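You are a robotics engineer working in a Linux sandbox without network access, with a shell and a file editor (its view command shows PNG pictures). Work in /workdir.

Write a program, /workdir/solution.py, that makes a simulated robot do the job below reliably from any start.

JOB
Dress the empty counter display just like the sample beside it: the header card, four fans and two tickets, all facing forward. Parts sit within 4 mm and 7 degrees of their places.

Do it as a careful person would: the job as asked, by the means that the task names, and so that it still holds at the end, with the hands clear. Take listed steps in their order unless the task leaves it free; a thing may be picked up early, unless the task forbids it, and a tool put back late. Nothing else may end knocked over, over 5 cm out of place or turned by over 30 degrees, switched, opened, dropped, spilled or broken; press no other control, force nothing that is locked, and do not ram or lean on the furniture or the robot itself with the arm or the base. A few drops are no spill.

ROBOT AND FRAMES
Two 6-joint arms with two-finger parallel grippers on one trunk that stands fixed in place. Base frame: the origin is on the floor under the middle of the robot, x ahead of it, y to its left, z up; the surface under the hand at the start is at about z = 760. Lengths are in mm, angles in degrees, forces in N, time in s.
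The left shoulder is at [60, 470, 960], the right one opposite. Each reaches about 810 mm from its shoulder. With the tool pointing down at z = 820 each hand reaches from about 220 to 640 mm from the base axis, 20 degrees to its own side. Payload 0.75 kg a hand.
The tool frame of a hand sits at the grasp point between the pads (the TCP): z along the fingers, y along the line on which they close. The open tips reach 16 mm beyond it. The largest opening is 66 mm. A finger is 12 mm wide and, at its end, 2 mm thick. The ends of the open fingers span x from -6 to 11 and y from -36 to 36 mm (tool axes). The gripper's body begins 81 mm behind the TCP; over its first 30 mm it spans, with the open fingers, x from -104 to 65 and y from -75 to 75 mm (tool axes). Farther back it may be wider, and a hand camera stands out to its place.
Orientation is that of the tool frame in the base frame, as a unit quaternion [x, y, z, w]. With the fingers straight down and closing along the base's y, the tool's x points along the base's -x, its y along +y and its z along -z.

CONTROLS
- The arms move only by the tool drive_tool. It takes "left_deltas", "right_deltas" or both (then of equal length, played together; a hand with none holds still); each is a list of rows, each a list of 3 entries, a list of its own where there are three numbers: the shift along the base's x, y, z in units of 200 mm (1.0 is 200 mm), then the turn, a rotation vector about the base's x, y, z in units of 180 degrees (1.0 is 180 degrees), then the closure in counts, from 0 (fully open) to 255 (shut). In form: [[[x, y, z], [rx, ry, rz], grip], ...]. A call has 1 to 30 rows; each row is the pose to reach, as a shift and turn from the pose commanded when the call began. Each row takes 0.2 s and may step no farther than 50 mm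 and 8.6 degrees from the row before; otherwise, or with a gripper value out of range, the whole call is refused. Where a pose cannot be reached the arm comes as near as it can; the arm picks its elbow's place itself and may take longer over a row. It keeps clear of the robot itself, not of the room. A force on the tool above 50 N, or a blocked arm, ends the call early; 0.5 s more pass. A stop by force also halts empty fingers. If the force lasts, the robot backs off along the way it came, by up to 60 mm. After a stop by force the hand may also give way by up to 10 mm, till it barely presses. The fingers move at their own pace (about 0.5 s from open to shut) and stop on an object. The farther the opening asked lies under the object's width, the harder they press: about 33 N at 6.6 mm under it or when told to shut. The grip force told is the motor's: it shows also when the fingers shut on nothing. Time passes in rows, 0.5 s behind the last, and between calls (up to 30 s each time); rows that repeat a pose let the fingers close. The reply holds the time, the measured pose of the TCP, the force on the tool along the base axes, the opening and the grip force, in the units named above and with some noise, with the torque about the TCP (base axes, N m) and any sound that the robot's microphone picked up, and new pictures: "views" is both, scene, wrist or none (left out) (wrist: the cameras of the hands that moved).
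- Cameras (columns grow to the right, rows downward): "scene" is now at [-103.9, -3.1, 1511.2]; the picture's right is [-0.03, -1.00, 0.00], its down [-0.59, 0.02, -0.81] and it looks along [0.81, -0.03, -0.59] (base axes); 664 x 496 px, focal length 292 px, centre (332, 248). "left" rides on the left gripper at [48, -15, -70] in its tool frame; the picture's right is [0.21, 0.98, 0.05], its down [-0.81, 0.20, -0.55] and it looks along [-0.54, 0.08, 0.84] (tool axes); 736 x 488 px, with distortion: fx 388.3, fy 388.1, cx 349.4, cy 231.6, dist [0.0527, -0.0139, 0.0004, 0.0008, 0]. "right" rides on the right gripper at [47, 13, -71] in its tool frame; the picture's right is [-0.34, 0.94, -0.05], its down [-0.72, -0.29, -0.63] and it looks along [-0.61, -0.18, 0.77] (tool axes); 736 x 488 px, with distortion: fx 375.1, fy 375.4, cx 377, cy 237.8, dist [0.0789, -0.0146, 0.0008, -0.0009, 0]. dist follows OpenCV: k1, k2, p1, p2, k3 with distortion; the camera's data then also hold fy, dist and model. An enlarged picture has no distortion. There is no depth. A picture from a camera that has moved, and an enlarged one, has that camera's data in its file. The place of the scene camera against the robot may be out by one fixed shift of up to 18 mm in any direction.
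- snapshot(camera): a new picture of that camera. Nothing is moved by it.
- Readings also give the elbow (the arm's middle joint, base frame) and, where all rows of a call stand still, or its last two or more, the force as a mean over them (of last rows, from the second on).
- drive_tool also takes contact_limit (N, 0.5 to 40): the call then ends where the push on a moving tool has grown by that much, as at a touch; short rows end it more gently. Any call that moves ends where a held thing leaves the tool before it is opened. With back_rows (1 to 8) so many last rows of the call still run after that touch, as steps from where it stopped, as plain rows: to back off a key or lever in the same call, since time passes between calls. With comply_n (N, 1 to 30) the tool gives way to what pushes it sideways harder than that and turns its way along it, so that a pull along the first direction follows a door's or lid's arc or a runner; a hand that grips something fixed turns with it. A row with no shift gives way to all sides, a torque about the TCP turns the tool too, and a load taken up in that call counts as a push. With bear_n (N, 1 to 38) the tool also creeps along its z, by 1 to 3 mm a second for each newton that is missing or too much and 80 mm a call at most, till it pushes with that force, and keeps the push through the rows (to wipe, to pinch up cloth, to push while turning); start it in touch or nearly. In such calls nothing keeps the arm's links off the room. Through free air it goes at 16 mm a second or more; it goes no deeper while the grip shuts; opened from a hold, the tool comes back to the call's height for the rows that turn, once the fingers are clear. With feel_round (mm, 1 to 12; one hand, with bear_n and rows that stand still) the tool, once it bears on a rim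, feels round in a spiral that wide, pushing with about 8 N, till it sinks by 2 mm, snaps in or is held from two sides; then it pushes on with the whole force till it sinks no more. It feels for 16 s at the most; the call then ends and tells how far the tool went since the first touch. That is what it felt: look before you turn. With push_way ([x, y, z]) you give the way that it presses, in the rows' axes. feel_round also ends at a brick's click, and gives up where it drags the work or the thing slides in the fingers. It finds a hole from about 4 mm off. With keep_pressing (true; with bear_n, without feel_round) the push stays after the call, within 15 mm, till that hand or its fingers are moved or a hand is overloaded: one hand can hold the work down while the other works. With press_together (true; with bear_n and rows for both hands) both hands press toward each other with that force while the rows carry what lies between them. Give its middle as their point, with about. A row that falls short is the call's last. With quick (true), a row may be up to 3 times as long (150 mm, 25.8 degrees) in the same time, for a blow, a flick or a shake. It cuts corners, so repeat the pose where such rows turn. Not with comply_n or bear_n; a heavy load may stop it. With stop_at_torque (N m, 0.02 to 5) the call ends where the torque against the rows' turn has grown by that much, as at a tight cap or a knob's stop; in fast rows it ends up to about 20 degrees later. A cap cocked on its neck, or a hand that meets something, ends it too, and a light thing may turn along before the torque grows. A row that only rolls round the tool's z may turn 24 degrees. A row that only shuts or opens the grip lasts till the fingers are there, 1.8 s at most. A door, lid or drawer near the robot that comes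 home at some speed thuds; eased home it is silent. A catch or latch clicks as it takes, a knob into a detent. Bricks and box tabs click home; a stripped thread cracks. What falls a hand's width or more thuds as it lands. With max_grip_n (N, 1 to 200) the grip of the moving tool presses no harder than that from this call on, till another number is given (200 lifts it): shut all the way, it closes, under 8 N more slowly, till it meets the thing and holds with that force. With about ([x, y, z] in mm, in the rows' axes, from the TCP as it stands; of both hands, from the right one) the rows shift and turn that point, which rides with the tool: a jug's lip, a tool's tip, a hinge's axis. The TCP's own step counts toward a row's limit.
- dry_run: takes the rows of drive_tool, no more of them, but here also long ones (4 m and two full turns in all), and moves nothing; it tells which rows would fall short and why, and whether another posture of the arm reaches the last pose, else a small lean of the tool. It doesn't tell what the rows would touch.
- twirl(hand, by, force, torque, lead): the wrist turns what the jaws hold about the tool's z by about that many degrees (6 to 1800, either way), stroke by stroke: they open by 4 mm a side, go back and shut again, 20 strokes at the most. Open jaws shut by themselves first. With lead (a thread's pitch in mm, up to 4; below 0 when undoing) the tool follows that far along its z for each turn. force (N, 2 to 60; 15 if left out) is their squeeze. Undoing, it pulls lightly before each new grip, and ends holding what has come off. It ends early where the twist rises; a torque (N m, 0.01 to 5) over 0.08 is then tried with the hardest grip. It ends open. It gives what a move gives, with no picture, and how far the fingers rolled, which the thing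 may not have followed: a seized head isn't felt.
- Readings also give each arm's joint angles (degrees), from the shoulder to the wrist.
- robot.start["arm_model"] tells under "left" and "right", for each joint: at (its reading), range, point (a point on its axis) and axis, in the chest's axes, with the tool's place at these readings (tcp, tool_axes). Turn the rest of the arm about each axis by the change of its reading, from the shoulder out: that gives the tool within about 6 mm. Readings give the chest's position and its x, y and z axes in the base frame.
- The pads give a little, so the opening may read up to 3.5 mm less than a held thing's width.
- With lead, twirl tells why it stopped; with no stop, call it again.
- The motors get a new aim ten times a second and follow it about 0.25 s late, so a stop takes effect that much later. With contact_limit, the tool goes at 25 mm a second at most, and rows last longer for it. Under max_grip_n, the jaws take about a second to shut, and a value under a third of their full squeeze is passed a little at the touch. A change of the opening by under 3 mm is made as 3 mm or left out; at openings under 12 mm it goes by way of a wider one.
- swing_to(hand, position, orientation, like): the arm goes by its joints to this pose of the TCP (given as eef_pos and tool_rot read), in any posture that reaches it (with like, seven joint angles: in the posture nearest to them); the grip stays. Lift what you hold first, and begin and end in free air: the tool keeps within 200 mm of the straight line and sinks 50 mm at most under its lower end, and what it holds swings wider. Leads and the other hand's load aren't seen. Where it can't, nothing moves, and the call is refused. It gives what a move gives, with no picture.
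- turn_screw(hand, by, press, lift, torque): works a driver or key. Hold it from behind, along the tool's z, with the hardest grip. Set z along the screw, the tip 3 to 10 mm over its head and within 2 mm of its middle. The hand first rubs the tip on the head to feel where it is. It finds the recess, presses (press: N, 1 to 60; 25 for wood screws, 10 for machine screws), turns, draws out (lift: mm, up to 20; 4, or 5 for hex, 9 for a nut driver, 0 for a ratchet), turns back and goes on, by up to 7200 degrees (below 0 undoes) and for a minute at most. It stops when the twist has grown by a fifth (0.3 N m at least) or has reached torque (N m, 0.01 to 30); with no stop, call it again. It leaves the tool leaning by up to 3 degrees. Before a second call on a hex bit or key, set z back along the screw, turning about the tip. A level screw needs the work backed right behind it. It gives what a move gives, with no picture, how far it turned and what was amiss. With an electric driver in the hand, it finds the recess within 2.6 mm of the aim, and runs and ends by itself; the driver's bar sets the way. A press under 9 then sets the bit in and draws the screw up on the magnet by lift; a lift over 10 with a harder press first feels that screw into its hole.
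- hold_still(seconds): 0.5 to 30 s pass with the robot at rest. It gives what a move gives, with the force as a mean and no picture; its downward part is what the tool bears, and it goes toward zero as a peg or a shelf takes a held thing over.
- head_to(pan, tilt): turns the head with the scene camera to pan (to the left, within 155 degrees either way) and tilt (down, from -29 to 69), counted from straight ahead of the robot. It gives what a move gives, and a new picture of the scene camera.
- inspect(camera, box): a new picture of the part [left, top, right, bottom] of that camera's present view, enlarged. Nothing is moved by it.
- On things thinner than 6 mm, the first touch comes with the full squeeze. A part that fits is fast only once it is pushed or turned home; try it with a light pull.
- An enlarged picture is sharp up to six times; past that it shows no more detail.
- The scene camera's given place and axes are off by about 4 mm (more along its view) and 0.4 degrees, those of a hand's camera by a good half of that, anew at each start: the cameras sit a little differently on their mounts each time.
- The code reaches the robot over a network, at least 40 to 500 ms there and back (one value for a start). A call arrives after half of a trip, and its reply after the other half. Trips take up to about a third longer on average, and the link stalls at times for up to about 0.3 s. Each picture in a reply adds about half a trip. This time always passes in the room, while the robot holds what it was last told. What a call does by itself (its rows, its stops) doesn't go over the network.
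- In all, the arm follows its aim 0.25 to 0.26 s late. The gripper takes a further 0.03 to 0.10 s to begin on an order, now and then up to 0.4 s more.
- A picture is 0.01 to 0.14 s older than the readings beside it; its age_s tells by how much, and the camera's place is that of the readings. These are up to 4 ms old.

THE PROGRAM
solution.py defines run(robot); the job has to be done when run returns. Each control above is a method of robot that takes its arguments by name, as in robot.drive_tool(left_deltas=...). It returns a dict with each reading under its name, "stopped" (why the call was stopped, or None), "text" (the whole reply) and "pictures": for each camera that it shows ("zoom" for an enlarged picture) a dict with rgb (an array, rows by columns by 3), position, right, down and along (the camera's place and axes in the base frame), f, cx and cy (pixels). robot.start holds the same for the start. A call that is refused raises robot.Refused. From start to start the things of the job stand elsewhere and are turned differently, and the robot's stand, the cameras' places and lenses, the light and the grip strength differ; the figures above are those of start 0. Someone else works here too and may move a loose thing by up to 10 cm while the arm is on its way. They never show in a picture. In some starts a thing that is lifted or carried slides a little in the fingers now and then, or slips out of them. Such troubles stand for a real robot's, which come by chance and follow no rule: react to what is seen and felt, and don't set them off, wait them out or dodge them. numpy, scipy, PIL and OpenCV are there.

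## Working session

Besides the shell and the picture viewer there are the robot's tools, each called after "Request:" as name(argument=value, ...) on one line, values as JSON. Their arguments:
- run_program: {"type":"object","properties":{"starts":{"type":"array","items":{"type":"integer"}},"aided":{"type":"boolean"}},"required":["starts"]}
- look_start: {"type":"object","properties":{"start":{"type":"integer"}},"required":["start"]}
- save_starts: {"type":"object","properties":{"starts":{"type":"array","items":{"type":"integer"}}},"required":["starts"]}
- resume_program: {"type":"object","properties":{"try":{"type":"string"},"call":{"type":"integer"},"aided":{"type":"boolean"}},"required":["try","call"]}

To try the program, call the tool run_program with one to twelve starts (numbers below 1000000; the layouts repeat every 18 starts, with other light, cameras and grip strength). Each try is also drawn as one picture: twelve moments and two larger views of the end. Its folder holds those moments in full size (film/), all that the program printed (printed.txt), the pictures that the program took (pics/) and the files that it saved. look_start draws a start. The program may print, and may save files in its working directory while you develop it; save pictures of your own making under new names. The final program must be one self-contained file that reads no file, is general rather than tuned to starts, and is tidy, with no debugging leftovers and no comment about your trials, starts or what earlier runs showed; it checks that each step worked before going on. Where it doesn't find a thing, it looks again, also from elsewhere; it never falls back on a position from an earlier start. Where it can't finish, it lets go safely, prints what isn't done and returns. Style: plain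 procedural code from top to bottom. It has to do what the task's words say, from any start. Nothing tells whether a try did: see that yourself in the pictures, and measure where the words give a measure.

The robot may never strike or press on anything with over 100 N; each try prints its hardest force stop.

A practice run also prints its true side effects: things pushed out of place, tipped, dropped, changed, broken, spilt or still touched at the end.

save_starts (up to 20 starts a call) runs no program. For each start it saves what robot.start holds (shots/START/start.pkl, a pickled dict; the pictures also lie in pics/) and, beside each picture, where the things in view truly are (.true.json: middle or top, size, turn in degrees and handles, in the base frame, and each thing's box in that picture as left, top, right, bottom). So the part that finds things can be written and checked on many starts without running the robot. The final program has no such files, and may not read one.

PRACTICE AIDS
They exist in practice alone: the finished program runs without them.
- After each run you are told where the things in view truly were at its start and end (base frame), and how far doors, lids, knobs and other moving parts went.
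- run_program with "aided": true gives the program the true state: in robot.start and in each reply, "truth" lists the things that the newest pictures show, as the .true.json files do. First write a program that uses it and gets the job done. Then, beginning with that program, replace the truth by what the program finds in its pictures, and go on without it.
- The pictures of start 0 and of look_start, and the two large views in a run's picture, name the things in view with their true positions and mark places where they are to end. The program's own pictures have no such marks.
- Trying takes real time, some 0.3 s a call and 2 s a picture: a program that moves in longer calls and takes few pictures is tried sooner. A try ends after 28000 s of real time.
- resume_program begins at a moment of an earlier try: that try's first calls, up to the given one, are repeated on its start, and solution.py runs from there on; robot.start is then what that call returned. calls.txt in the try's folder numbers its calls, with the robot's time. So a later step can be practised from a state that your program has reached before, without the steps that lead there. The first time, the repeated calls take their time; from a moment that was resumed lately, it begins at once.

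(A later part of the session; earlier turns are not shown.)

View /workdir/runs/019_start0/film.png

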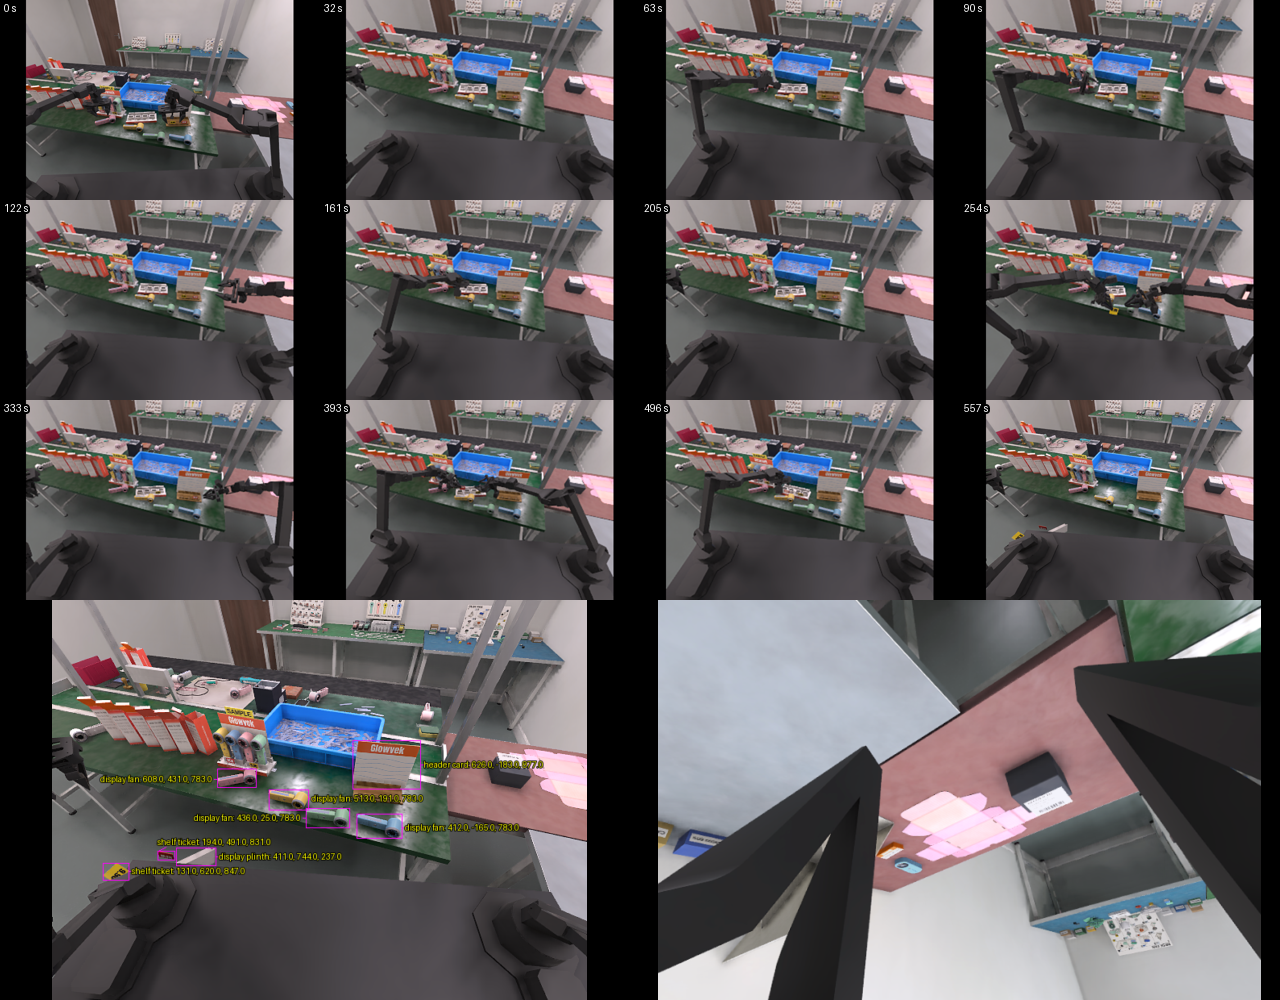

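```bash
cd /workdir && ls && wc -l src/* && cat src/e_motion.py
```

```text
build.py
dev
pics
runs
shots
solution.py
src
start0
tab.py
  130 src/a_geometry.py
  128 src/b_shapes.py
  245 src/c_edges.py
   91 src/d_room.py
  193 src/e_motion.py
  153 src/f_sight.py
  187 src/g_survey.py
  188 src/h_plan.py
  249 src/i_hands.py
  102 src/j_stock.py
   76 src/k_run.py
 1742 total
# ---------------------------------------------------------------- moving the arms

PARK = {hand: np.radians([SIDE[hand] * 30, -45, 110, 0, 100, 0]) for hand in HANDS}
PLAY = np.radians([0.08, 1.18, 0.3, 0.1, 0.17, 0.08])
SLACK_AFTER_TRAVEL, SLACK_AFTER_LOOK = 0.6, 0.15
WIDE_OPEN = 66.0


def joints(hand):
    """The arm's true joint angles: its readings with the calibration and the latest correction by sight."""
    return W['q'][hand] + W['offset'][hand] + W['trim'][hand]


def tool(hand):
    return forward(hand, joints(hand))


def tool_as_read(hand):
    return pose(Rotation.from_quat(W['reading'][hand + '_tool_rot']).as_matrix(), W['reading'][hand + '_eef_pos'])


def note(reply):
    W['reading'] = reply
    for hand in HANDS:
        W['q'][hand] = inverse(hand, tool_as_read(hand))
        if W['held'][hand]:
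            W['frames'][W['held'][hand]] = tool(hand) @ W['in hand'][hand]


def drive(hand, aims, **options):
    """Send the motors' aim through a list of joint angles, in one row or more for each."""
    steps = [W['aim'][hand]]
    for aim in aims:
        way = forward(hand, np.linspace(steps[-1], aim, 9))
        distance, angle = 8 * np.max([apart(A, B) for A, B in zip(way, way[1:])], axis=0)
        count = int(max(distance / 35, angle / 7.5, np.degrees(np.abs(aim - steps[-1]).max()) / 9)) + 1
        steps += list(np.linspace(steps[-1], aim, count + 1)[1:])
    for first in range(1, len(steps), 30):
        start = forward(hand, W['aim'][hand])
        rows = [[((T[:3, 3] - start[:3, 3]) / 200).tolist(), (untwist(T @ inv(start))[3:] / 180).tolist(), W['grip'][hand]]
                for T in forward(hand, steps[first:first + 30])]
        reply = W['robot'].drive_tool(**{hand + '_deltas': rows}, **options)
        note(reply)
        W['aim'][hand] = steps[first:first + 30][-1]
        if reply['stopped'] or 'out of reach' in reply['text']:
            W['aim'][hand] = W['q'][hand]
            log('STOP', reply['stopped'], [l for l in reply['text'].split('\n') if 'out of reach' in l])  #D
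            raise Setback(reply['stopped'] or f'the {hand} arm fell short')


def follow(hand, path, free=True):
    """Move through true joint angles.

    A joint only moves once its aim leads it by enough to beat friction and weight.  That lead is kept for
    each joint and direction, added to the aim and, in free air, corrected by where the joint comes to rest.
    """
    wanted = np.array([joints(hand), *path]) - W['offset'][hand] - W['trim'][hand]
    lead, aims = W['lead'][hand], []
    for before, after in zip(wanted, wanted[1:]):
        side = (after > before).astype(int), np.arange(6)
        if not aims:
            aims.append(before + lead[side])
        aims.append(after + lead[side])
    drive(hand, aims + aims[-1:])
    trace(hand, wanted, lead)  #D
    missed = np.clip(wanted[-1] - W['q'][hand], -0.02, 0.02) * free
    lead += [0.6, 0.85, 0.6, 0.5, 0.5, 0.5] * missed


def follow_frames(hand, frames, free=True):
    """Move the tool through frames that lie close together."""
    path = inverse(hand, np.array(frames))
    if joint_room(path).min() < -4 or np.abs(np.diff([joints(hand), *path], axis=0)).max() > 0.6:
        raise Setback(f'the {hand} arm cannot reach that far')
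    follow(hand, path, free)


def glide(hand, T, pace=15.0, free=True):
    """Move the tool along a straight line, by at most pace mm a row."""
    start = tool(hand)
    distance, angle = apart(start, T)
    shares = np.linspace(0, 1, int(max(distance / pace, angle / 4)) + 2)[1:]
    follow_frames(hand, [between(start, T, t) for t in shares], free)


def settle(hand, T, within=1.5, tries=3):
    """Move the tool to a frame, and correct till it is there."""
    for _ in range(tries):
        distance, angle = apart(tool(hand), T)
        if distance < within and angle < within / 2:
            break
        glide(hand, T)


def standing():
    """The frames of the things that no hand holds."""
    return {name: T for name, T in W['frames'].items() if name not in W['held'].values()}


def whole_arm(hand):
    return arm_balls(hand, joints(hand), hand_balls(hand))


def gap_around(hand, q):
    """The least gap between an arm at joint angles q, with what it holds, and all else."""
    balls = arm_balls(hand, q, hand_balls(hand))
    return np.minimum(gap_to_room(balls, standing()), gap_between(balls, whole_arm(OTHER[hand])))


def route(hand, goal, margin):
    """Joint angles through which the arm gets to a goal, keeping a margin from all else."""
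    start = joints(hand)
    ends = np.array([start, goal])
    end_gaps, end_tools = gap_around(hand, ends), forward(hand, ends)

    def clear(q):
        away = norm(forward(hand, q)[:, None, :3, 3] - end_tools[:, :3, 3], axis=2)
        return gap_around(hand, q) >= np.minimum((end_gaps - 3 + 0.15 * away).min(1), margin)

    random = np.random.default_rng(0)
    nodes = [inverse(hand, shift(0, 0, up) @ T @ shift(0, 0, -back))
             for T in end_tools for up, back in ((0, 50), (0, 120), (60, 0), (130, 0), (60, 50), (130, 80))]
    nodes += [PARK[hand]] + [start + t * (goal - start) + np.radians(random.normal([0, -20, 0, 0, 0, 0], [20, 20, 20, 30, 20, 30]))
                             for t in random.random(90)]
    nodes = np.array(nodes)
    nodes = np.concatenate([ends, nodes[(joint_room(nodes) > 0) & clear(nodes)]])
    lengths = norm((nodes[:, None] - nodes) * [1, 1, 1, 0.6, 0.6, 0.5], axis=2) + 0.3
    checked = np.zeros(lengths.shape, bool)
    for _ in range(400):
        after = dijkstra(lengths, indices=1, return_predecessors=True)[1]
        if after[0] < 0:
            break
        chain = [0]
        while chain[-1] != 1:
            chain.append(after[chain[-1]])
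        for i, j in zip(chain, chain[1:]):
            if not checked[i, j] and not clear(np.linspace(nodes[i], nodes[j], int(lengths[i, j] * 30))).all():
                lengths[i, j] = lengths[j, i] = 0
                break
            checked[i, j] = True
        else:
            return nodes[chain[1:]]
    raise Setback(f'the {hand} arm finds no free way')


def travel(hand, goal, margin=25.0):
    """Move through free air to true joint angles."""
    path = route(hand, goal, margin)
    for q in path[:-1]:
        follow(hand, [q])
    W['trim'][hand], W['slack'][hand] = np.zeros(6), SLACK_AFTER_TRAVEL
    follow(hand, path[-1:])


def roomy_place(hand, T):
    """A tool frame near T, and joined to it by a straight way, that leaves room for the arm's errors."""
    offsets = np.array([np.zeros(3)] + [d * unit(v) for d in (15, 35, 60) for v in itertools.product((-1, 0, 1), repeat=3) if any(v)])
    q = inverse(hand, np.array([[shift(*offset * t) @ T for t in (0.25, 0.5, 0.75, 1)] for offset in offsets]))
    gaps = np.array([gap_around(hand, way) for way in q])
    usable = (joint_room(q).min(1) >= min(joint_room(q[0, 0]), 2)) & (gaps.min(1) > min(gaps[0, 0], 10) - 2)
    return shift(*offsets[np.where(usable, np.minimum(gaps[:, -1], 24) - 0.1 * norm(offsets, axis=1), -np.inf).argmax()]) @ T


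def approach(hand, T):
    travel(hand, inverse(hand, roomy_place(hand, T)))


def park(hand):
    if np.abs(joints(hand) - PARK[hand]).max() > np.radians(12):
        travel(hand, PARK[hand])


def set_opening(hand, opening, **options):
    """Open or shut the fingers; returns the opening reached."""
    W['grip'][hand] = int(round(255 * (1 - min(opening, WIDE_OPEN) / WIDE_OPEN)))
    drive(hand, [W['aim'][hand]] * 2, **options)
    return W['reading'][hand + '_grip_width']


def clear_the_view():
    """Lift both hands and draw them back, before anything is known of the bench."""
    for hand in HANDS:
        T = tool(hand)
        T[2, 3] = max(T[2, 3], 1100)
        while joint_room(inverse(hand, T)) < 0 and norm((T[:3, 3] - SHOULDER[hand])[:2]) > 200:
            T[:2, 3] += 5 * unit((SHOULDER[hand] - T[:3, 3])[:2])
        follow(hand, [inverse(hand, T)])
        follow(hand, [PARK[hand]])
        T = forward(hand, W['aim'][hand])
        note(W['robot'].swing_to(hand=hand, position=T[:3, 3].tolist(),
                                 orientation=Rotation.from_matrix(T[:3, :3]).as_quat().tolist()))
```

```bash
cd /workdir && cat src/i_hands.py
```

```text
# ---------------------------------------------------------------- taking, passing and seating parts

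DIP = {'card': 1.5, 'fan': 0.0, 'ticket': 6.0}
SWAY = {'card': 3.0, 'fan': 1.5, 'ticket': 1.5}


def search_reach(view):
    """How many pixels from its expected place a thing may show in a hand view."""
    return 20 + 60 * view['slack']


def look(hand, names):
    """Measure things against a hand with its camera; the first of them has to be where it is thought to be."""
    view = hand_view(hand)
    align(view, names, search_reach(view), (-2, 0, 2), (-8, 0, 8))
    seen = adjust([view], dict.fromkeys(names, 1.5))
    W['slack'][hand] = SLACK_AFTER_LOOK
    if share_seen(seen, names[0]) < 0.35:
        W['trim'][hand] = view['expected trim']
        raise Setback(f'the {names[0]} is not where it was')


def track(hand, own, views):
    """Roughly bring a held part onto its images in outside views, by pivoting it and shifting the hand."""
    name, reach = W['held'][hand], 4 + 24 * own['slack']
    offsets = np.array(list(itertools.product(np.linspace(-reach, reach, 25), repeat=3)))
    lines = [(view, thinned(line, 160)) for view in views for line in outlines(view, [name]).values()]
    trials = []
    for pivot in np.arange(-24, 25, 2):
        H = shift(*PINCH) @ turn('y', pivot) @ shift(*-PINCH) @ W['in hand'][hand]
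        scores = -8 * (norm(offsets, axis=1) / reach) ** 2 - abs(pivot) ** 0.5
        for view, line in lines:
            camera = inv(camera_frame(view))
            T = camera @ tool(hand) @ H @ scaled(W['size'])
            centre = apply(T, line['points']).mean(0)
            fits = fit_map(view, T, line, min(1.2 * reach * view['f'] / max(centre[2], 1), 75), 3)
            moves = pixels(view, centre + offsets @ camera[:3, :3].T) - pixels(view, centre)
            scores += len(line['points']) * map_coordinates(fits, moves.T[::-1] / 3 + len(fits) // 2, order=1)
        trials.append((scores.max(), offsets[scores.argmax()], H))
    _, offset, W['in hand'][hand] = max(trials, key=lambda trial: trial[0])
    log('  track', offset, round(_), np.argmax([t[0] for t in trials]) * 2 - 24)  #D
    W['trim'][hand] = own['trim'] = own['trim'] + inverse(hand, shift(*offset) @ tool(hand)) - joints(hand)
    W['frames'][name] = tool(hand) @ W['in hand'][hand]


def still_holds(hand):
    return W['held'][hand] and W['reading'][hand + '_grip_width'] > 0.3 * W['width held'][hand]


def check_hold(hand):
    """Make sure that a hand still holds its part, and measure how the part sits in it."""
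    name = W['held'][hand]
    before = W['in hand'][hand]  #D
    views = [hand_view(hand), scene_view(corners(name, W['frames'][name]))]
    track(hand, views[0], views[1:])
    seen = adjust(views, {name: 3}, ((16, 12, 9, 6), (6, 4, 3), (3, 2, 2)))
    log('hold', hand, name, W['reading'][hand + '_grip_width'], untwist(shift(*-PINCH) @ W['in hand'][hand] @ inv(before) @ shift(*PINCH)))  #D
    if share_seen(seen) < 0.3 or not still_holds(hand):
        raise Setback(f'the {name} has slipped')


def squared(H):
    """A part's frame in the tool, as the shutting pads square and centre it."""
    normal = max(np.concatenate([H[:3, :3].T, -H[:3, :3].T]), key=lambda axis: axis[1])
    H = shift(*PINCH) @ twist(np.r_[0, 0, 0, np.degrees(np.cross(normal, [0, 1, 0]))]) @ shift(*-PINCH) @ H
    H[1, 3] = 0
    return H


def grasp(hand, names, G, width, aside=0.0):
    """Bring a hand to grip G on the first of the named things, looking at them on the way, and shut it."""
    name = names[0]
    set_opening(hand, width + SPARE_OPENING[kind(name)])
    approach(hand, W['frames'][name] @ shift(0, -aside, 0) @ G @ shift(0, 0, -STAND_OFF))
    for _ in range(3):
        look(hand, names)
        before = W['frames'][name] @ G @ shift(0, 0, 15 - STAND_OFF)
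        log('before', untwist(inv(before) @ tool(hand)))  #D
        if apart(tool(hand), before)[0] < 4:
            break
        settle(hand, before, 2.5)
    settle(hand, W['frames'][name] @ G)
    log('at', untwist(inv(W['frames'][name] @ G) @ tool(hand)))  #D
    opening = set_opening(hand, 0)
    log('shut', opening, round(width, 1))  #D
    if abs(opening - width) > 5:
        raise Setback(f'the {hand} hand missed the {name}')


def hold(hand, name, width):
    W['held'][hand], W['width held'][hand] = name, width
    W['in hand'][hand] = squared(inv(tool(hand)) @ W['frames'][name])


def take(hand, name, G, width):
    grasp(hand, [name] + [base for base in BASES if name in riders(base)], G, width)
    hold(hand, name, width)
    glide(hand, shift(0, 0, LIFT) @ tool(hand), 8, free=False)
    check_hold(hand)


def let_go(hand):
    """Open the fingers a little and draw them straight back."""
    W['held'][hand] = None
    set_opening(hand, max(W['reading'][hand + '_grip_width'] + RELEASE, 14))
    glide(hand, tool(hand) @ shift(0, 0, -STAND_OFF), 10)


def hand_over(giver, G, width, place):
    name, taker = W['held'][giver], OTHER[giver]
    travel(giver, inverse(giver, place @ inv(W['in hand'][giver])))
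    check_hold(giver)
    grasp(taker, [name], G, width, 0 if name in FANS else 40)
    hold(taker, name, width)
    let_go(giver)
    park(giver)
    check_hold(taker)


def draw_plinth(hand, i, T):
    """Slide the plinth to a frame by the walls of one of its sockets."""
    G, widths, _ = grips('plinth')
    grasp(hand, ['plinth'], G[i], widths[i])
    grip = inv(W['frames']['plinth']) @ tool(hand)
    for _ in range(2):
        glide(hand, T @ grip, 4)
    let_go(hand)
    move_with_riders('plinth', T)


def off_seat(name):
    """How far a part's foot is from its seat (mm), and how it is turned against it (degrees)."""
    return untwist(inv(seat(name)) @ W['frames'][name])


def sight_lines(marks, eyes):
    """Points along the lines from each eye to each mark, as balls of no size."""
    points = marks[:, None] + np.linspace(0.03, 0.8, 24)[:, None] * (eyes[:, None, None] - marks[:, None])
    return np.concatenate([points, np.zeros(points.shape[:-1] + (1,))], -1)


def viewpoint(hand, poses):
    """Joint angles at which the free arm's camera sees a seat from the side, while a hand goes through the tool frames."""
    name, watcher, random = W['held'][hand], OTHER[hand], np.random.default_rng(2)
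    half, depth, place = BLOCKS[kind(name)][0][1], SEAT_DEPTH[kind(name)], seat(name)
    marks = apply(place @ scaled(W['size']), [(x, -14 if name in FANS else 0, depth + z) for x in (-half, 0, half) for z in (3, 15, 30)])
    busy = arm_balls(hand, inverse(hand, np.array(poses)), gripper_balls(W['reading'][hand + '_grip_width']))
    bearing, slope, distance, roll = random.uniform([-2.1, 0.3, 200 + half / 2, -180], [2.1, 1.8, 400, 180], (900, 4)).T
    ways = np.array([unit(way) for way in zip(np.sin(bearing), np.cos(bearing), -slope)])
    q = inverse(watcher, np.array([aimed_at(watcher, marks.mean(0), *aim) for aim in zip(ways @ place[:3, :3].T, distance, roll)]))
    costs = (shortfall(joint_room(q), 20, 6, 0.5) + distance / 150 + np.abs(roll) / 200 + 0.2 * norm(q - PARK[watcher], axis=1)
             + (6 if name == 'card' else 2) * np.abs(np.abs(ways[:, 1]) - 0.25) + (ways[:, 1] < 0))
    from_head = sight_lines(marks[1::3], camera_frame(W['wide view'])[None, :3, 3]).reshape(-1, 4)
    rows = np.argsort(costs)[:300]
    balls = arm_balls(watcher, q[rows], gripper_balls(WIDE_OPEN))
    rays = sight_lines(marks, (forward(watcher, q[rows]) @ W['on tool'][watcher])[:, :3, 3])
    hidden = (gap_to_room(rays, standing()) < 0) | np.array([gap_between(ray, busy[-1]) < 3 for ray in rays])
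    busy = np.concatenate([*busy, whole_arm(hand)])
    gaps = np.minimum(gap_to_room(balls, {**W['frames'], name: place}), [gap_between(b, busy) for b in balls])
    costs[rows] += 5 * hidden.mean(1) + shortfall(gaps, 60, 25, 1) + (gap_between(balls, from_head) < 20)
    log('viewpoint', costs.min().round(1), ways[costs.argmin()], distance[costs.argmin()].round(), roll[costs.argmin()].round())  #D
    return q[costs.argmin()] if np.isfinite(costs.min()) else PARK[watcher]


def watch(hand):
    """Measure a held part against the plinth with all three cameras."""
    name = W['held'][hand]
    before = W['in hand'][hand]  #D
    own, other, scene = hand_view(hand), hand_view(OTHER[hand]), scene_view(corners(name, W['frames'][name]), 50)
    align(other, ['plinth'], search_reach(other))
    keep('watch', (hand, own, other, scene))  #D
    track(hand, own, [other, scene])
    seen = adjust([own, other, scene], {'plinth': 1, name: 2}, ((10, 8, 6, 4), (4, 3), (3, 2, 2)))
    W['slack'] = dict.fromkeys(HANDS, SLACK_AFTER_LOOK)
    log('watch', off_seat(name), untwist(shift(*-PINCH) @ W['in hand'][hand] @ inv(before) @ shift(*PINCH)))  #D
    for thing in ('plinth', name):
        if share_seen(seen, thing) < 0.4:
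            raise Setback(f'the {thing} is not where it was')


def put(hand):
    """Line a held part up over its seat, feel it in with one corner first, lower it and let go."""
    name = W['held'][hand]
    half, depth, dip = BLOCKS[kind(name)][0][1] * W['size'], SEAT_DEPTH[kind(name)] * W['size'], DIP[kind(name)]

    def at(end, x, y, z, tilt):
        """The tool frame that has the part's corner at one end so far outward of, behind and above its place at the rim."""
        return (seat(name) @ shift(end * (half + x), y, depth + z) @ turn('y', end * tilt) @ shift(-end * half, 0, 0)
                @ inv(W['in hand'][hand]))

    inset = 2.5 if dip else 0.0
    ends = inverse(hand, np.array([at(end, 0, 0, 0, dip) for end in (1, -1)]))
    end = (1, -1)[np.minimum(joint_room(ends), 1.5 * gap_to_room(arm_balls(hand, ends, gripper_balls(4)), standing())).argmax()]
    approach(hand, at(end, -inset, 0, 14, dip))
    set_opening(OTHER[hand], WIDE_OPEN)
    travel(OTHER[hand], viewpoint(hand, [tool(hand), at(end, 0, 0, -depth, 0) @ shift(0, 0, -STAND_OFF), at(end, 0, 0, 6, 0)]))
    for attempt in range(6):
        watch(hand)
        settle(hand, at(end, -inset, 0, 12, dip), 3)
        glide(hand, at(end, -inset, 0, 6, dip))
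        watch(hand)
        settle(hand, at(end, -inset, 0, 4, dip), 1.2, 2)
        log('  line', off_seat(name))  #D
        rows = np.arange(1, 29)
        sway = np.interp(rows, [5, 12, 17, 22], [0, 1, 1, 0]) * np.sin(rows * np.pi / 3) * SWAY[kind(name)] * (1 + 0.3 * attempt)
        follow_frames(hand, [at(end, *step) for step in zip(np.interp(rows, [15, 20, 24, 28], [-inset, 0.7 * inset, 0.7 * inset, 0]), sway,
                                                            np.interp(rows, [0, 4, 15, 20, 28], [4, 0, -4, -7, -12]),
                                                            np.interp(rows, [19, 27], [dip, 0]))], free=False)
        log('  in', off_seat(name))  #D
        watch(hand)
        if corners(name, inv(seat(name)) @ W['frames'][name])[:8:2, 2].max() < depth - 5:
            glide(hand, at(end, 0, 0, -depth, 0), 5, free=False)
            log('  down', off_seat(name))  #D
            let_go(hand)
            W['frames'][name] = seat(name)
            return
        glide(hand, shift(0, 0, 15) @ tool(hand), 8, free=False)
    raise Setback(f'the {name} does not go into its seat')


def pick_up(name):
    G, widths, _ = grips(name)
    cost, hand, i, skew = best_pick(name, W['frames'])
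    log('PICK', name, round(cost, 1), hand, describe(name, G[i]), skew)  #D
    if not np.isfinite(cost):
        raise Setback(f'there is no way to move the {name}')
    take(hand, name, skewed(G[i], skew), widths[i])
    return hand


def carry_to_seat(hand):
    """Pass a held part on till a hand holds it suitably, and seat it."""
    name = W['held'][hand]
    G, widths, _ = grips(name)
    for _ in range(4):
        grip, width = inv(W['in hand'][hand]), W['width held'][hand]
        costs = pair_costs(name, grip, width) + costs_to_go(name, standing(), 1)[OTHER[hand]] + whim(name, len(G))
        if put_costs(name, hand, standing(), grip[None], np.array([width]))[0] < costs.min():
            return put(hand)
        places = ((i, meeting(name, hand, G[i])) for i in np.argsort(costs)[:12] if np.isfinite(costs[i]))
        i, place = next((pair for pair in places if pair[1] is not None), (None, None))
        if place is None:
            break
        log('PASS', name, round(costs[i], 1), describe(name, grip), describe(name, G[i]))  #D
        hand_over(hand, G[i], widths[i], place)
        hand = OTHER[hand]
    raise Setback(f'no hand gets a fit hold on the {name}')
```

```bash
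cd /workdir && cat src/j_stock.py src/k_run.py dev/go.py build.py
```

```text
# ---------------------------------------------------------------- keeping track of the things

BASES = ('plinth', 'rest')


def riders(base):
    """The parts that stand on the plinth or on the rest."""
    x0, x1, y0, y1, _, _ = np.array(BLOCKS[base][0]) * W['size']
    places = {name: inv(W['frames'][base]) @ T for name, T in standing().items() if name in SEATS}
    return [name for name, T in places.items() if x0 < T[0, 3] < x1 and y0 < T[1, 3] < y1 and T[2, 2] > 0.8]


def move_with_riders(name, T):
    change = T @ inv(W['frames'][name])
    for thing in [name] + riders(name):
        W['frames'][thing] = change @ W['frames'][thing]


def seated(name):
    off = off_seat(name)
    return norm(off[:3]) < 3.5 and norm(off[3:]) < 6


def remeasure(name):
    """Measure a thing anew near its known place, with what stands on it.  Returns those that are not there."""
    group, old = [name] + (riders(name) if name in BASES else []), dict(W['frames'])
    view = scene_view(np.concatenate([corners(thing, old[thing]) for thing in group]), 30)
    centre = shift(*apply(old[name], middle(name)))
    try:
        find_near(name, view, [centre @ turn('z', a) @ inv(centre) @ old[name] for a in range(-12, 13, 2)], 20)
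    except Setback:
        return group
    for thing in group[1:]:
        W['frames'][thing] = W['frames'][name] @ inv(old[name]) @ old[thing]
    seen = adjust([view], dict.fromkeys(group, 3))
    return [thing for thing in group if share_seen(seen, thing) < 0.5]


def find_in_seat(name):
    """Look for a part that has stuck high or askew in its seat."""
    half, depth = BLOCKS[kind(name)][0][1], SEAT_DEPTH[kind(name)]
    steepest = np.degrees(np.arctan(depth / (2 * half))) + 1
    frames = [seat(name) @ shift(0, 0, z) @ turn('y', a) for z in np.linspace(0, 1.3 * depth, 7) for a in np.linspace(-steepest, steepest, 15)]
    find_near(name, scene_view(corners(name, seat(name)), 50), [T @ shift(x, 0, 0) for T in frames for x in (-6, 0, 6)], 3)


def ways_to_find(name):
    """The searches that may turn up a thing that is not where it was, likeliest first."""
    if name == 'plinth':
        return [lambda: find(name, bench_views())]
    if name == 'rest':
        return [lambda: (find('card', bench_views(), CARD_STANCES), find_rest_under_card()), lambda: find(name, bench_views())]
    ways = [lambda: find_in_seat(name)] if name in riders('plinth') else []
    if name in FANS:
        return ways + [lambda: find(name, bench_views(), FAN_STANCES[:1]), lambda: find(name, bench_views(), FAN_STANCES[1:])]
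    if name in TICKETS:
        return ways + [lambda: find_on_rest(name, scene_view(corners('rest', W['frames']['rest']), 45))]
    return ways + [lambda: find(name, bench_views(), CARD_STANCES)]


def find_again(name):
    """Search for a thing, with the head turned in several ways.  A part that cannot be found is struck off."""
    old = dict(W['frames'])
    for angles in HEAD_ANGLES:
        turn_head(*angles)
        for search in [lambda: None] + ways_to_find(name):
            try:
                search()
                if name in BASES:
                    found, W['frames'] = W['frames'][name], dict(old)
                    move_with_riders(name, found)
                if name not in remeasure(name):
                    return turn_head(*HEAD_ANGLES[0])
            except Setback:
                pass
            W['frames'] = dict(old)
    turn_head(*HEAD_ANGLES[0])
    if name == 'plinth':
        raise Setback('the plinth is not to be seen')
    if name in SEATS:
        print(f'The {name} is not to be seen.')
        del W['frames'][name]


def take_stock():
    """With both hands out of the way, check where everything is."""
    for hand in HANDS:
        park(hand)
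    loose = [name for name in standing() if name in SEATS and not any(name in riders(base) for base in BASES)]
    for name in [*BASES, *loose]:
        missing = remeasure(name)
        if missing:  #D
            log('MISSING', missing)  #D
        if name in missing:
            find_again(name)
            missing = remeasure(name) if name in BASES else []
        for part in missing:
            find_again(part)
    log('STOCK', {n[0] + n[-1]: (norm(off_seat(n)[:3]).round(1), norm(off_seat(n)[3:]).round(1)) for n in riders('plinth')})  #D
    keep('stock', None)  #D


# ---------------------------------------------------------------- the job

MOST_FAILURES = 6


def get_to_know_the_bench():
    for angles in HEAD_ANGLES * 2:
        turn_head(*angles)
        W['frames'] = {}
        try:
            views = survey()
        except Setback as setback:
            print(f'Looking again: {setback}.')
            continue
        calibrate(views)
        W['plinth home'] = W['frames']['plinth']
        return
    raise Setback('the things of the job were not all found')


def sort_out_the_hands():
    """After a setback: a hand that holds no part opens and backs off."""
    for hand in HANDS:
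        if not still_holds(hand):
            W['held'][hand] = None
            try:
                if W['grip'][hand] == 255:
                    let_go(hand)
            except Setback as setback:
                print(f'Backing off: {setback}.')


def parts_left():
    return [name for name in SEATS if name not in standing() or not seated(name)]


def dress_the_display():
    """Seat part after part; after each step all is checked by sight, and what did not work is done again."""
    name = None
    while True:
        take_stock()
        if name in parts_left():
            W['failures'][name] += 1
        todo = [part for part in parts_left() if part in W['frames'] and W['failures'][part] < MOST_FAILURES]
        hand = next((hand for hand in HANDS if W['held'][hand]), None)
        name = W['held'].get(hand)
        if not todo or (name and name not in todo):
            return
        try:
            shove = None if name or W['failures']['plinth'] > 2 else better_plinth_place(todo)
            if shove:
                W['failures']['plinth'] += 1
                log('DRAG', shove[0], untwist(inv(W['frames']['plinth']) @ shove[2]))  #D
                draw_plinth(*shove)
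                continue
            name = name or best_order(todo, W['frames'])[1][0]
            carry_to_seat(hand or pick_up(name))
        except Setback as setback:
            print(f'Setback: {setback}.')
            log('SETBACK', setback)  #D
            keep('setback', None)  #D
            sort_out_the_hands()


def run(robot):
    wake(robot)
    try:
        clear_the_view()
        get_to_know_the_bench()
        dress_the_display()
    except (Setback, robot.Refused) as setback:
        print(f'Stopped: {setback}.')
    left = parts_left()
    print('Not done: ' + ', '.join(left) + '.' if left else 'The display is dressed.')


run=guarded(run)
import sys,glob,re
# build.py [final | extra files...]
final=sys.argv[1:]==['final']
s=''.join(open(f).read() for f in sorted(glob.glob('/workdir/src/*.py')))
if final: s=''.join(l for l in s.splitlines(True) if not l.rstrip().endswith('#D')).rstrip()+'\n'
else: s+=''.join(open(f).read() for f in ['/workdir/dev/z_debug.py']+sys.argv[1:])
open('/workdir/solution.py','w').write(s); compile(s,'solution.py','exec'); print(len(s.splitlines()),'lines')
```

```bash
cd /workdir && cat src/a_geometry.py src/b_shapes.py src/d_room.py
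```

```text
"""Dress the empty counter display like the sample: header card, four fans and two tickets.

The things are found by fitting simple solid models to the edges in the pictures.  The arms are first
calibrated on what stands on the bench.  Each part is then taken by its faces, passed from hand to hand
where reach or grip call for it, lined up over its seat by sight, lowered, let go and checked.
Lengths are in mm.  A thing's own axes are x to the right, y to the back and z up, seen from its front.
"""
import functools
import itertools
from collections import Counter

import cv2
import numpy as np
from scipy.ndimage import map_coordinates
from scipy.sparse.csgraph import dijkstra
from scipy.spatial import ConvexHull
from scipy.spatial.transform import Rotation

inv = np.linalg.inv
norm = np.linalg.norm

W = {}  # all that is known of the robot and the bench; filled by wake()


class Setback(Exception):
    """A step did not work out."""


# ---------------------------------------------------------------- frames and arm kinematics

HANDS = ('left', 'right')
OTHER = {'left': 'right', 'right': 'left'}
SIDE = {'left': 1.0, 'right': -1.0}
SHOULDER = {'left': np.array([60.0, 470.0, 960.0]), 'right': np.array([60.0, -470.0, 960.0])}
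UPPER_ARM, FOREARM, WRIST_TO_TCP, BEND = 305.9, 300.0, 199.75, np.radians(11.23)
LIMITS = np.radians([[-120, 120], [-95, 65], [24, 162], [-166, 166], [12, 120], [-166, 166]])
TIP, PINCH = np.array([2.5, 0.0, 16.0]), np.array([2.5, 0.0, 12.0])


def unit(v):
    return np.asarray(v, float) / norm(v)


def pose(R, p):
    T = np.eye(4)
    T[:3, :3], T[:3, 3] = R, p
    return T


def shift(x, y, z):
    return pose(np.eye(3), [x, y, z])


def spin(axis, angle):
    """Rotation matrices about a coordinate axis (0, 1 or 2), for angles in radians."""
    angle = np.asarray(angle, float)
    R = np.zeros(angle.shape + (3, 3))
    i, j = (axis + 1) % 3, (axis + 2) % 3
    R[..., axis, axis] = 1
    R[..., i, i] = R[..., j, j] = np.cos(angle)
    R[..., j, i] = np.sin(angle)
    R[..., i, j] = -R[..., j, i]
    return R


def turn(axis, degrees):
    return pose(spin('xyz'.index(axis), np.radians(degrees)), 0)


def twist(x):
    """The frame for a shift (mm) and a rotation vector (degrees)."""
    return pose(cv2.Rodrigues(np.radians(np.asarray(x[3:6], float)))[0], x[:3])


def untwist(T):
    return np.r_[T[:3, 3], np.degrees(Rotation.from_matrix(T[:3, :3]).as_rotvec())]


def scaled(s):
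    return np.diag([s, s, s, 1.0])


def apply(T, points):
    return np.asarray(points, float) @ T[:3, :3].T + T[:3, 3]


def between(A, B, t):
    return A @ twist(t * untwist(inv(A) @ B))


def apart(A, B):
    """Distance (mm) and angle (degrees) between two frames."""
    d = untwist(inv(A) @ B)
    return norm(d[:3]), norm(d[3:])


def arm_frames(hand, q):
    """Elbow, wrist and tool frame for joint angles q, or for a whole array of them."""
    q = np.asarray(q, float)
    R = spin(2, q[..., 0])
    elbow = SHOULDER[hand] + (R @ spin(1, q[..., 1] + BEND))[..., 2] * UPPER_ARM
    R = R @ spin(1, q[..., 1] + q[..., 2])
    wrist = elbow + R[..., 2] * FOREARM
    R = R @ spin(2, q[..., 3]) @ spin(1, q[..., 4]) @ spin(2, q[..., 5])
    T = np.zeros(q.shape[:-1] + (4, 4))
    T[..., :3, :3], T[..., :3, 3], T[..., 3, 3] = R, wrist + R[..., 2] * WRIST_TO_TCP, 1
    return elbow, wrist, T


def forward(hand, q):
    return arm_frames(hand, q)[2]


def inverse(hand, T):
    """Joint angles, elbow up, for one tool frame or an array of them."""
    w = T[..., :3, 3] - WRIST_TO_TCP * T[..., :3, 2] - SHOULDER[hand]
    fold = np.arccos(np.clip(((w ** 2).sum(-1) - UPPER_ARM ** 2 - FOREARM ** 2) / (2 * UPPER_ARM * FOREARM), -1, 1))
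    waist = np.arctan2(w[..., 1], w[..., 0])
    lean = (np.arctan2(np.hypot(w[..., 0], w[..., 1]), w[..., 2])
            - np.arctan2(FOREARM * np.sin(fold), UPPER_ARM + FOREARM * np.cos(fold)))
    M = np.swapaxes(spin(2, waist) @ spin(1, lean + fold), -1, -2) @ T[..., :3, :3]
    return np.stack([waist, lean - BEND, fold + BEND, np.arctan2(M[..., 1, 2], M[..., 0, 2]),
                     np.arccos(np.clip(M[..., 2, 2], -1, 1)), np.arctan2(M[..., 2, 1], -M[..., 2, 0])], -1)


def joint_room(q):
    """Degrees left to the nearest joint limit; below zero the pose is out of reach."""
    return np.degrees(np.minimum(q - LIMITS[:, 0], LIMITS[:, 1] - q).min(-1))


# ---------------------------------------------------------------- shapes of the things, at their nominal size

BENCH_COLOUR = (50, 70, 55)
FLOOR = 12.0
SEATS = {'card': shift(0, 44, FLOOR),
         'fan 1': shift(-99, -4, FLOOR), 'fan 2': shift(-33, -4, FLOOR),
         'fan 3': shift(33, -4, FLOOR), 'fan 4': shift(99, -4, FLOOR),
         'ticket 1': shift(-66, -37.9, FLOOR), 'ticket 2': shift(66, -37.9, FLOOR)}
SEAT_DEPTH = {'card': 28.0, 'fan': 28.0, 'ticket': 14.0}
FANS = [name for name in SEATS if name.startswith('fan')]
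TICKETS = [name for name in SEATS if name.startswith('ticket')]


def kind(name):
    return name.split()[0]


def box(x0, x1, y0, y1, z0, z1):
    return np.array(list(itertools.product((x0, x1), (y0, y1), (z0, z1))), float)


def rounded(width, depth, radius, z):
    """The corners of a level rectangle with rounded corners."""
    return np.array([[sx * (width / 2 - radius) + radius * np.cos(a), sy * (depth / 2 - radius) + radius * np.sin(a), z]
                     for k, (sx, sy) in enumerate([(1, 1), (-1, 1), (-1, -1), (1, -1)])
                     for a in np.linspace(k, k + 1, 3) * np.pi / 2])


def drum(profile, z, sides=32):
    """The corners of a round body along y, from its (radius, y) profile."""
    return np.array([[r * np.cos(a), y, z + r * np.sin(a)] for r, y in profile
                     for a in np.arange(sides) * 2 * np.pi / sides])


def solid(points, colour, lit=None):
    """A convex solid with the colour of its upright and of its upturned faces.  Without a colour it only hides."""
    points = np.array(points, float)
    hull = ConvexHull(points)
    planes = hull.equations
    edges = [np.delete(hull.simplices[i], k) for i in range(len(planes)) for k, j in enumerate(hull.neighbors[i])
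             if j > i and planes[i, :3] @ planes[j, :3] < 0.999]
    colour = np.full(3, np.nan) if colour is None else np.array(colour, float)
    return {'points': points, 'edges': np.array(edges), 'colour': colour,
            'lit': np.minimum(1.4 * colour, 255) if lit is None else np.array(lit, float),
            'planes': planes[np.unique(np.round(planes, 3) + 0.0, axis=0, return_index=True)[1]]}


def moved(solids, T):
    return [solid(apply(T, s['points']), s['colour'], s['lit']) for s in solids]


def plinth_shape():
    wall, rim = (165, 163, 155), (250, 250, 250)
    solids = [solid(box(-140, 140, -43.3, 55.2, 0, FLOOR), wall, (190, 188, 182)),
              solid(box(-140, 140, -55, -43.3, 0, 23.7), wall, rim),
              solid(box(-139.5, 139.5, -55.3, -55, 0.3, 23.4), (140, 50, 30))]
    for seat, outer, inner, thick, mouth, gap in (('card', 125.5, 121.2, 6.4, 3.25, 2.4),
                                                  ('ticket 1', 26.2, 23.4, 4.4, 2.3, 1.4),
                                                  ('ticket 2', 26.2, 23.4, 4.4, 2.3, 1.4)):
        top = SEAT_DEPTH[kind(seat)]
        for k in (1, -1):
            lead_in = [[x, k * y, z] for x in (-inner, inner)
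                       for y, z in ((mouth, 0), (mouth, top), (gap, top - 1.6), (gap, 0))]
            solids += moved([solid(box(-inner, inner, k * mouth, k * thick, 0, top), wall, rim),
                             solid(box(k * inner, k * outer, -thick, thick, 0, top), wall, rim),
                             solid(lead_in, (90, 88, 85), rim)], SEATS[seat])
    for seat in FANS:
        for profile, colour in (([(0, 0), (0, 28), (3.1, 28), (3.1, 0)], wall),
                                ([(3.1, 0), (3.1, 28), (5.1, 26), (5.1, 0)], (115, 113, 108))):
            rings = apply(SEATS[seat], [rounded(51.5 - 2 * d, 35.5 - 2 * d, 7.4 - d, z) for d, z in profile])
            solids += [solid(np.concatenate([rings[:, i], rings[:, i - 1]]), colour, rim) for i in range(12)]
        solids.append(solid(apply(SEATS[seat], box(-21, 21, -13, 13, 0, 0.2)), (115, 113, 108), (115, 113, 108)))
    return solids


def rest_shape():
    return [solid(box(*size), (110, 70, 35), (175, 120, 75)) for size in (
        (-110, 110, -55, 55, 0, 9.6), (-100, 100, 27.5, 37.5, 9.6, 33.8), (-100, 100, 42.5, 52.5, 9.6, 33.8),
        (-90, 90, -45, -39.7, 9.6, 21.8), (-90, 90, -36.9, -31.6, 9.6, 21.8))]


def card_shape():
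    return [solid(box(-120, 120, -1.9, 2, 0, 235), (200, 190, 170)),
            solid(box(-120, 120, -2, -1.9, 183.3, 235), (215, 85, 35))]


def ticket_shape(colour):
    return [solid(box(-22.5, 22.5, -1, 1, 0, 42), colour)]


def fan_shape(colour):
    grey = (115, 115, 125)
    handle = [rounded(39.7 - 2 * d, 24 - 2 * d, 4.3, z) for d, z in ((1.7, 0), (0, 2), (0, 111.2), (2.2, 117.8))]
    return [solid(np.concatenate(handle), colour),
            solid(drum([(28, -20.9), (28, 27), (25.5, 29.5)], 145), colour),
            solid(drum([(28, -20.9), (28, -28.2), (26.7, -29.5)], 145), grey),
            solid(drum([(22, -29.6), (22, -28.5)], 145, 24), (35, 30, 30)),
            solid(box(-19.95, 19.95, -7, 7, 9.8, 94.8), grey),
            solid(drum([(6, -12.3), (6, 0)], 74.6, 10), grey)]


def sample_shape():
    solids = plinth_shape() + moved(card_shape(), SEATS['card'])
    solids.append(solid(box(-75, 75, 44, 48, 240, 295), None))
    for seat in FANS:
        solids += moved(fan_shape((150, 145, 135))[1:4] + fan_shape(None)[:1], SEATS[seat])
    for seat in TICKETS:
        solids += moved(ticket_shape(None), SEATS[seat])
    return solids


def fingertips_shape(opening):
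    tips = [solid([[x, k * (opening / 2 + y), z] for xs, ys, z in (((-1.3, 8.7), (0.06, 1.86), 15.8), ((-13.4, 16.5), (3.2, 15.3), -20.2))
                   for x in xs for y in ys], (0, 0, 0)) for k in (1, -1)]
    return tips + [solid(box(-16, 26, k * (opening / 2 - 3), k * (opening / 2 + 16), -23, -18), None) for k in (1, -1)]


def gripper_shape(opening):
    half = opening / 2
    parts = [box(-27, 37, -77, 77, -114, -82), box(-106, -30, -24, 24, -137, -79), box(38, 62, -24, 24, -84, -60),
             box(-35, 35, -38, 38, -230, -110)]
    for k in (1, -1):
        parts += [box(-15, 37, k * (half + 1), k * (half + 24), -82, -48),
                  [[x, k * (half + y), z] for xs, ys, z in (((-4, 9.5), (-0.3, 3), 16.5), ((-25, 34), (2, 36), -81))
                   for x in xs for y in ys]]
    return [solid(points, None) for points in parts]


# ---------------------------------------------------------------- free room around the things

PLINTH_BLOCKS = [(-140, 140, -55, 55, 0, 12), (-140, 140, -55, -33, 0, 26), (-125, 125, -22, 14, 0, 40),
                 (-126, 126, 37, 51, 0, 40)]
BLOCKS = {'plinth': PLINTH_BLOCKS,
          'rest': [(-110, 110, -55, 55, 0, 10), (-100, 100, 27, 53, 0, 34), (-90, 90, -45, -31, 0, 22)],
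          'card': [(-120, 120, -2, 2, 0, 235)],
          'ticket': [(-22.5, 22.5, -1, 1, 0, 42)],
          'fan': [(-20, 20, -12, 12, 0, 118), (-28, 28, -30, 30, 130, 160), (-19, 19, -30, 30, 118, 172)],
          'sample': PLINTH_BLOCKS + [(-127, 127, -34, 44, 125, 185), (-119, 119, -16, 44, 0, 130),
                                     (-89, 89, -39, -37, 0, 54), (-120, 120, 40, 48, 0, 247),
                                     (-75, 75, 40, 50, 240, 295)]}
SURROUNDINGS = {'cartons left of the sample': (-700, -165, -115, 100, 0, 265),
                'bin behind the plinth': (60, 720, 110, 500, 0, 130),
                'post at the end of the bench': (865, 945, 130, 400, 0, 900)}
OWN_BODY = [(-300, 195, -700, 700, 0, 840), (-40, 160, 370, 570, 0, 1010), (-40, 160, -570, -370, 0, 1010)]


def gripper_balls(opening):
    """Balls (x, y, z, radius) that fill the gripper, in the tool frame."""
    balls = [(x, y, -97, 17) for x in (-10, 20) for y in np.linspace(-60, 60, 7)]
    balls += [(x, y, z, 17) for x, z in ((-75, -97), (-90, -97), (-75, -120), (-90, -120), (-45, -125)) for y in (-7, 7)]
    balls += [(49, y, -73, 12) for y in (-12, 12)] + [(0, 0, z, 36) for z in (-135, -165, -200)]
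    for s in (3, 8, 14, 20, 27, 35, 45, 56, 70):
        r = max(1 + 0.12 * s, 2.5)
        balls += [(x, k * (opening / 2 + 1 + 0.12 * s), TIP[2] - s, r) for k in (1, -1)
                  for x in np.linspace(r - 4 - 0.145 * s, 9 + 0.28 * s - r, 3)]
    return np.array(balls)


def part_balls(name):
    """Balls that fill a part, in its own frame."""
    if kind(name) == 'fan':
        balls = [(x, 0, z, 14) for x in (-8, 8) for z in range(12, 118, 16)] + [(0, y, 145, 31) for y in (-10, 10)]
    else:
        x0, x1, _, half, _, top = BLOCKS[kind(name)][0]
        count = 11 if name == 'card' else 5
        balls = [(x, 0, z, half) for x in np.linspace(x0, x1, count) for z in np.linspace(0, top, count)]
    return np.array(balls) * W['size']


def carried(T, balls):
    """Balls moved by one frame or by each of an array of frames."""
    centres = balls[:, :3] @ np.swapaxes(T[..., :3, :3], -1, -2) + T[..., None, :3, 3]
    return np.concatenate([centres, np.broadcast_to(balls[:, 3:], centres.shape[:-1] + (1,))], -1)


def arm_balls(hand, q, tool_balls):
    """Balls that fill forearm and tool at joint angles q, in the base frame."""
    elbow, wrist, T = arm_frames(hand, q)
    centres = elbow[..., None, :] + np.linspace(0, 0.88, 8)[:, None] * (wrist - elbow)[..., None, :]
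    forearm = np.concatenate([centres, np.full(centres.shape[:-1] + (1,), 36.0)], -1)
    return np.concatenate([forearm, carried(T, tool_balls)], -2)


def hand_balls(hand):
    """Balls that fill a gripper as it is now and what it holds, in the tool frame."""
    balls = gripper_balls(W['reading'][hand + '_grip_width'])
    if W['held'][hand]:
        balls = np.concatenate([balls, carried(W['in hand'][hand], part_balls(W['held'][hand]))])
    return balls


def gap_to_blocks(balls, T, blocks):
    """The least gap between balls and the blocks of a thing that stands at T."""
    local = np.moveaxis((balls[..., :3] - T[:3, 3]) @ T[:3, :3], -1, 0).astype(np.float32)
    nearest = np.inf
    for block in np.reshape(blocks, (-1, 3, 2)).tolist():
        beyond = [np.maximum(low - v, v - high) for v, (low, high) in zip(local, block)]
        inside = np.minimum(np.maximum.reduce(beyond), 0)
        nearest = np.minimum(nearest, np.sqrt(sum(np.maximum(d, 0) ** 2 for d in beyond)) + inside)
    return (nearest - balls[..., 3]).min(-1)


def gap_to_thing(balls, name, T):
    return gap_to_blocks(balls, T, np.array(BLOCKS[kind(name)]) * W['size'])


def gap_to_room(balls, frames):
    """The least gap between balls and the bench, its surroundings and the things at the given frames."""
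    gaps = [(balls[..., 2] - balls[..., 3]).min(-1) - W['level'], gap_to_blocks(balls, np.eye(4), OWN_BODY),
            gap_to_blocks(balls, frames['sample'], list(SURROUNDINGS.values()))]
    return np.min(gaps + [gap_to_thing(balls, name, T) for name, T in frames.items()], axis=0)


def gap_between(a, b):
    """The least gap between balls a (one set or many) and balls b."""
    squares = (a[..., :3] ** 2).sum(-1)[..., None] + (b[:, :3] ** 2).sum(-1) - 2 * a[..., :3] @ b[:, :3].T
    return (np.sqrt(np.maximum(squares, 0)) - a[..., 3:] - b[:, 3]).min((-1, -2))
```

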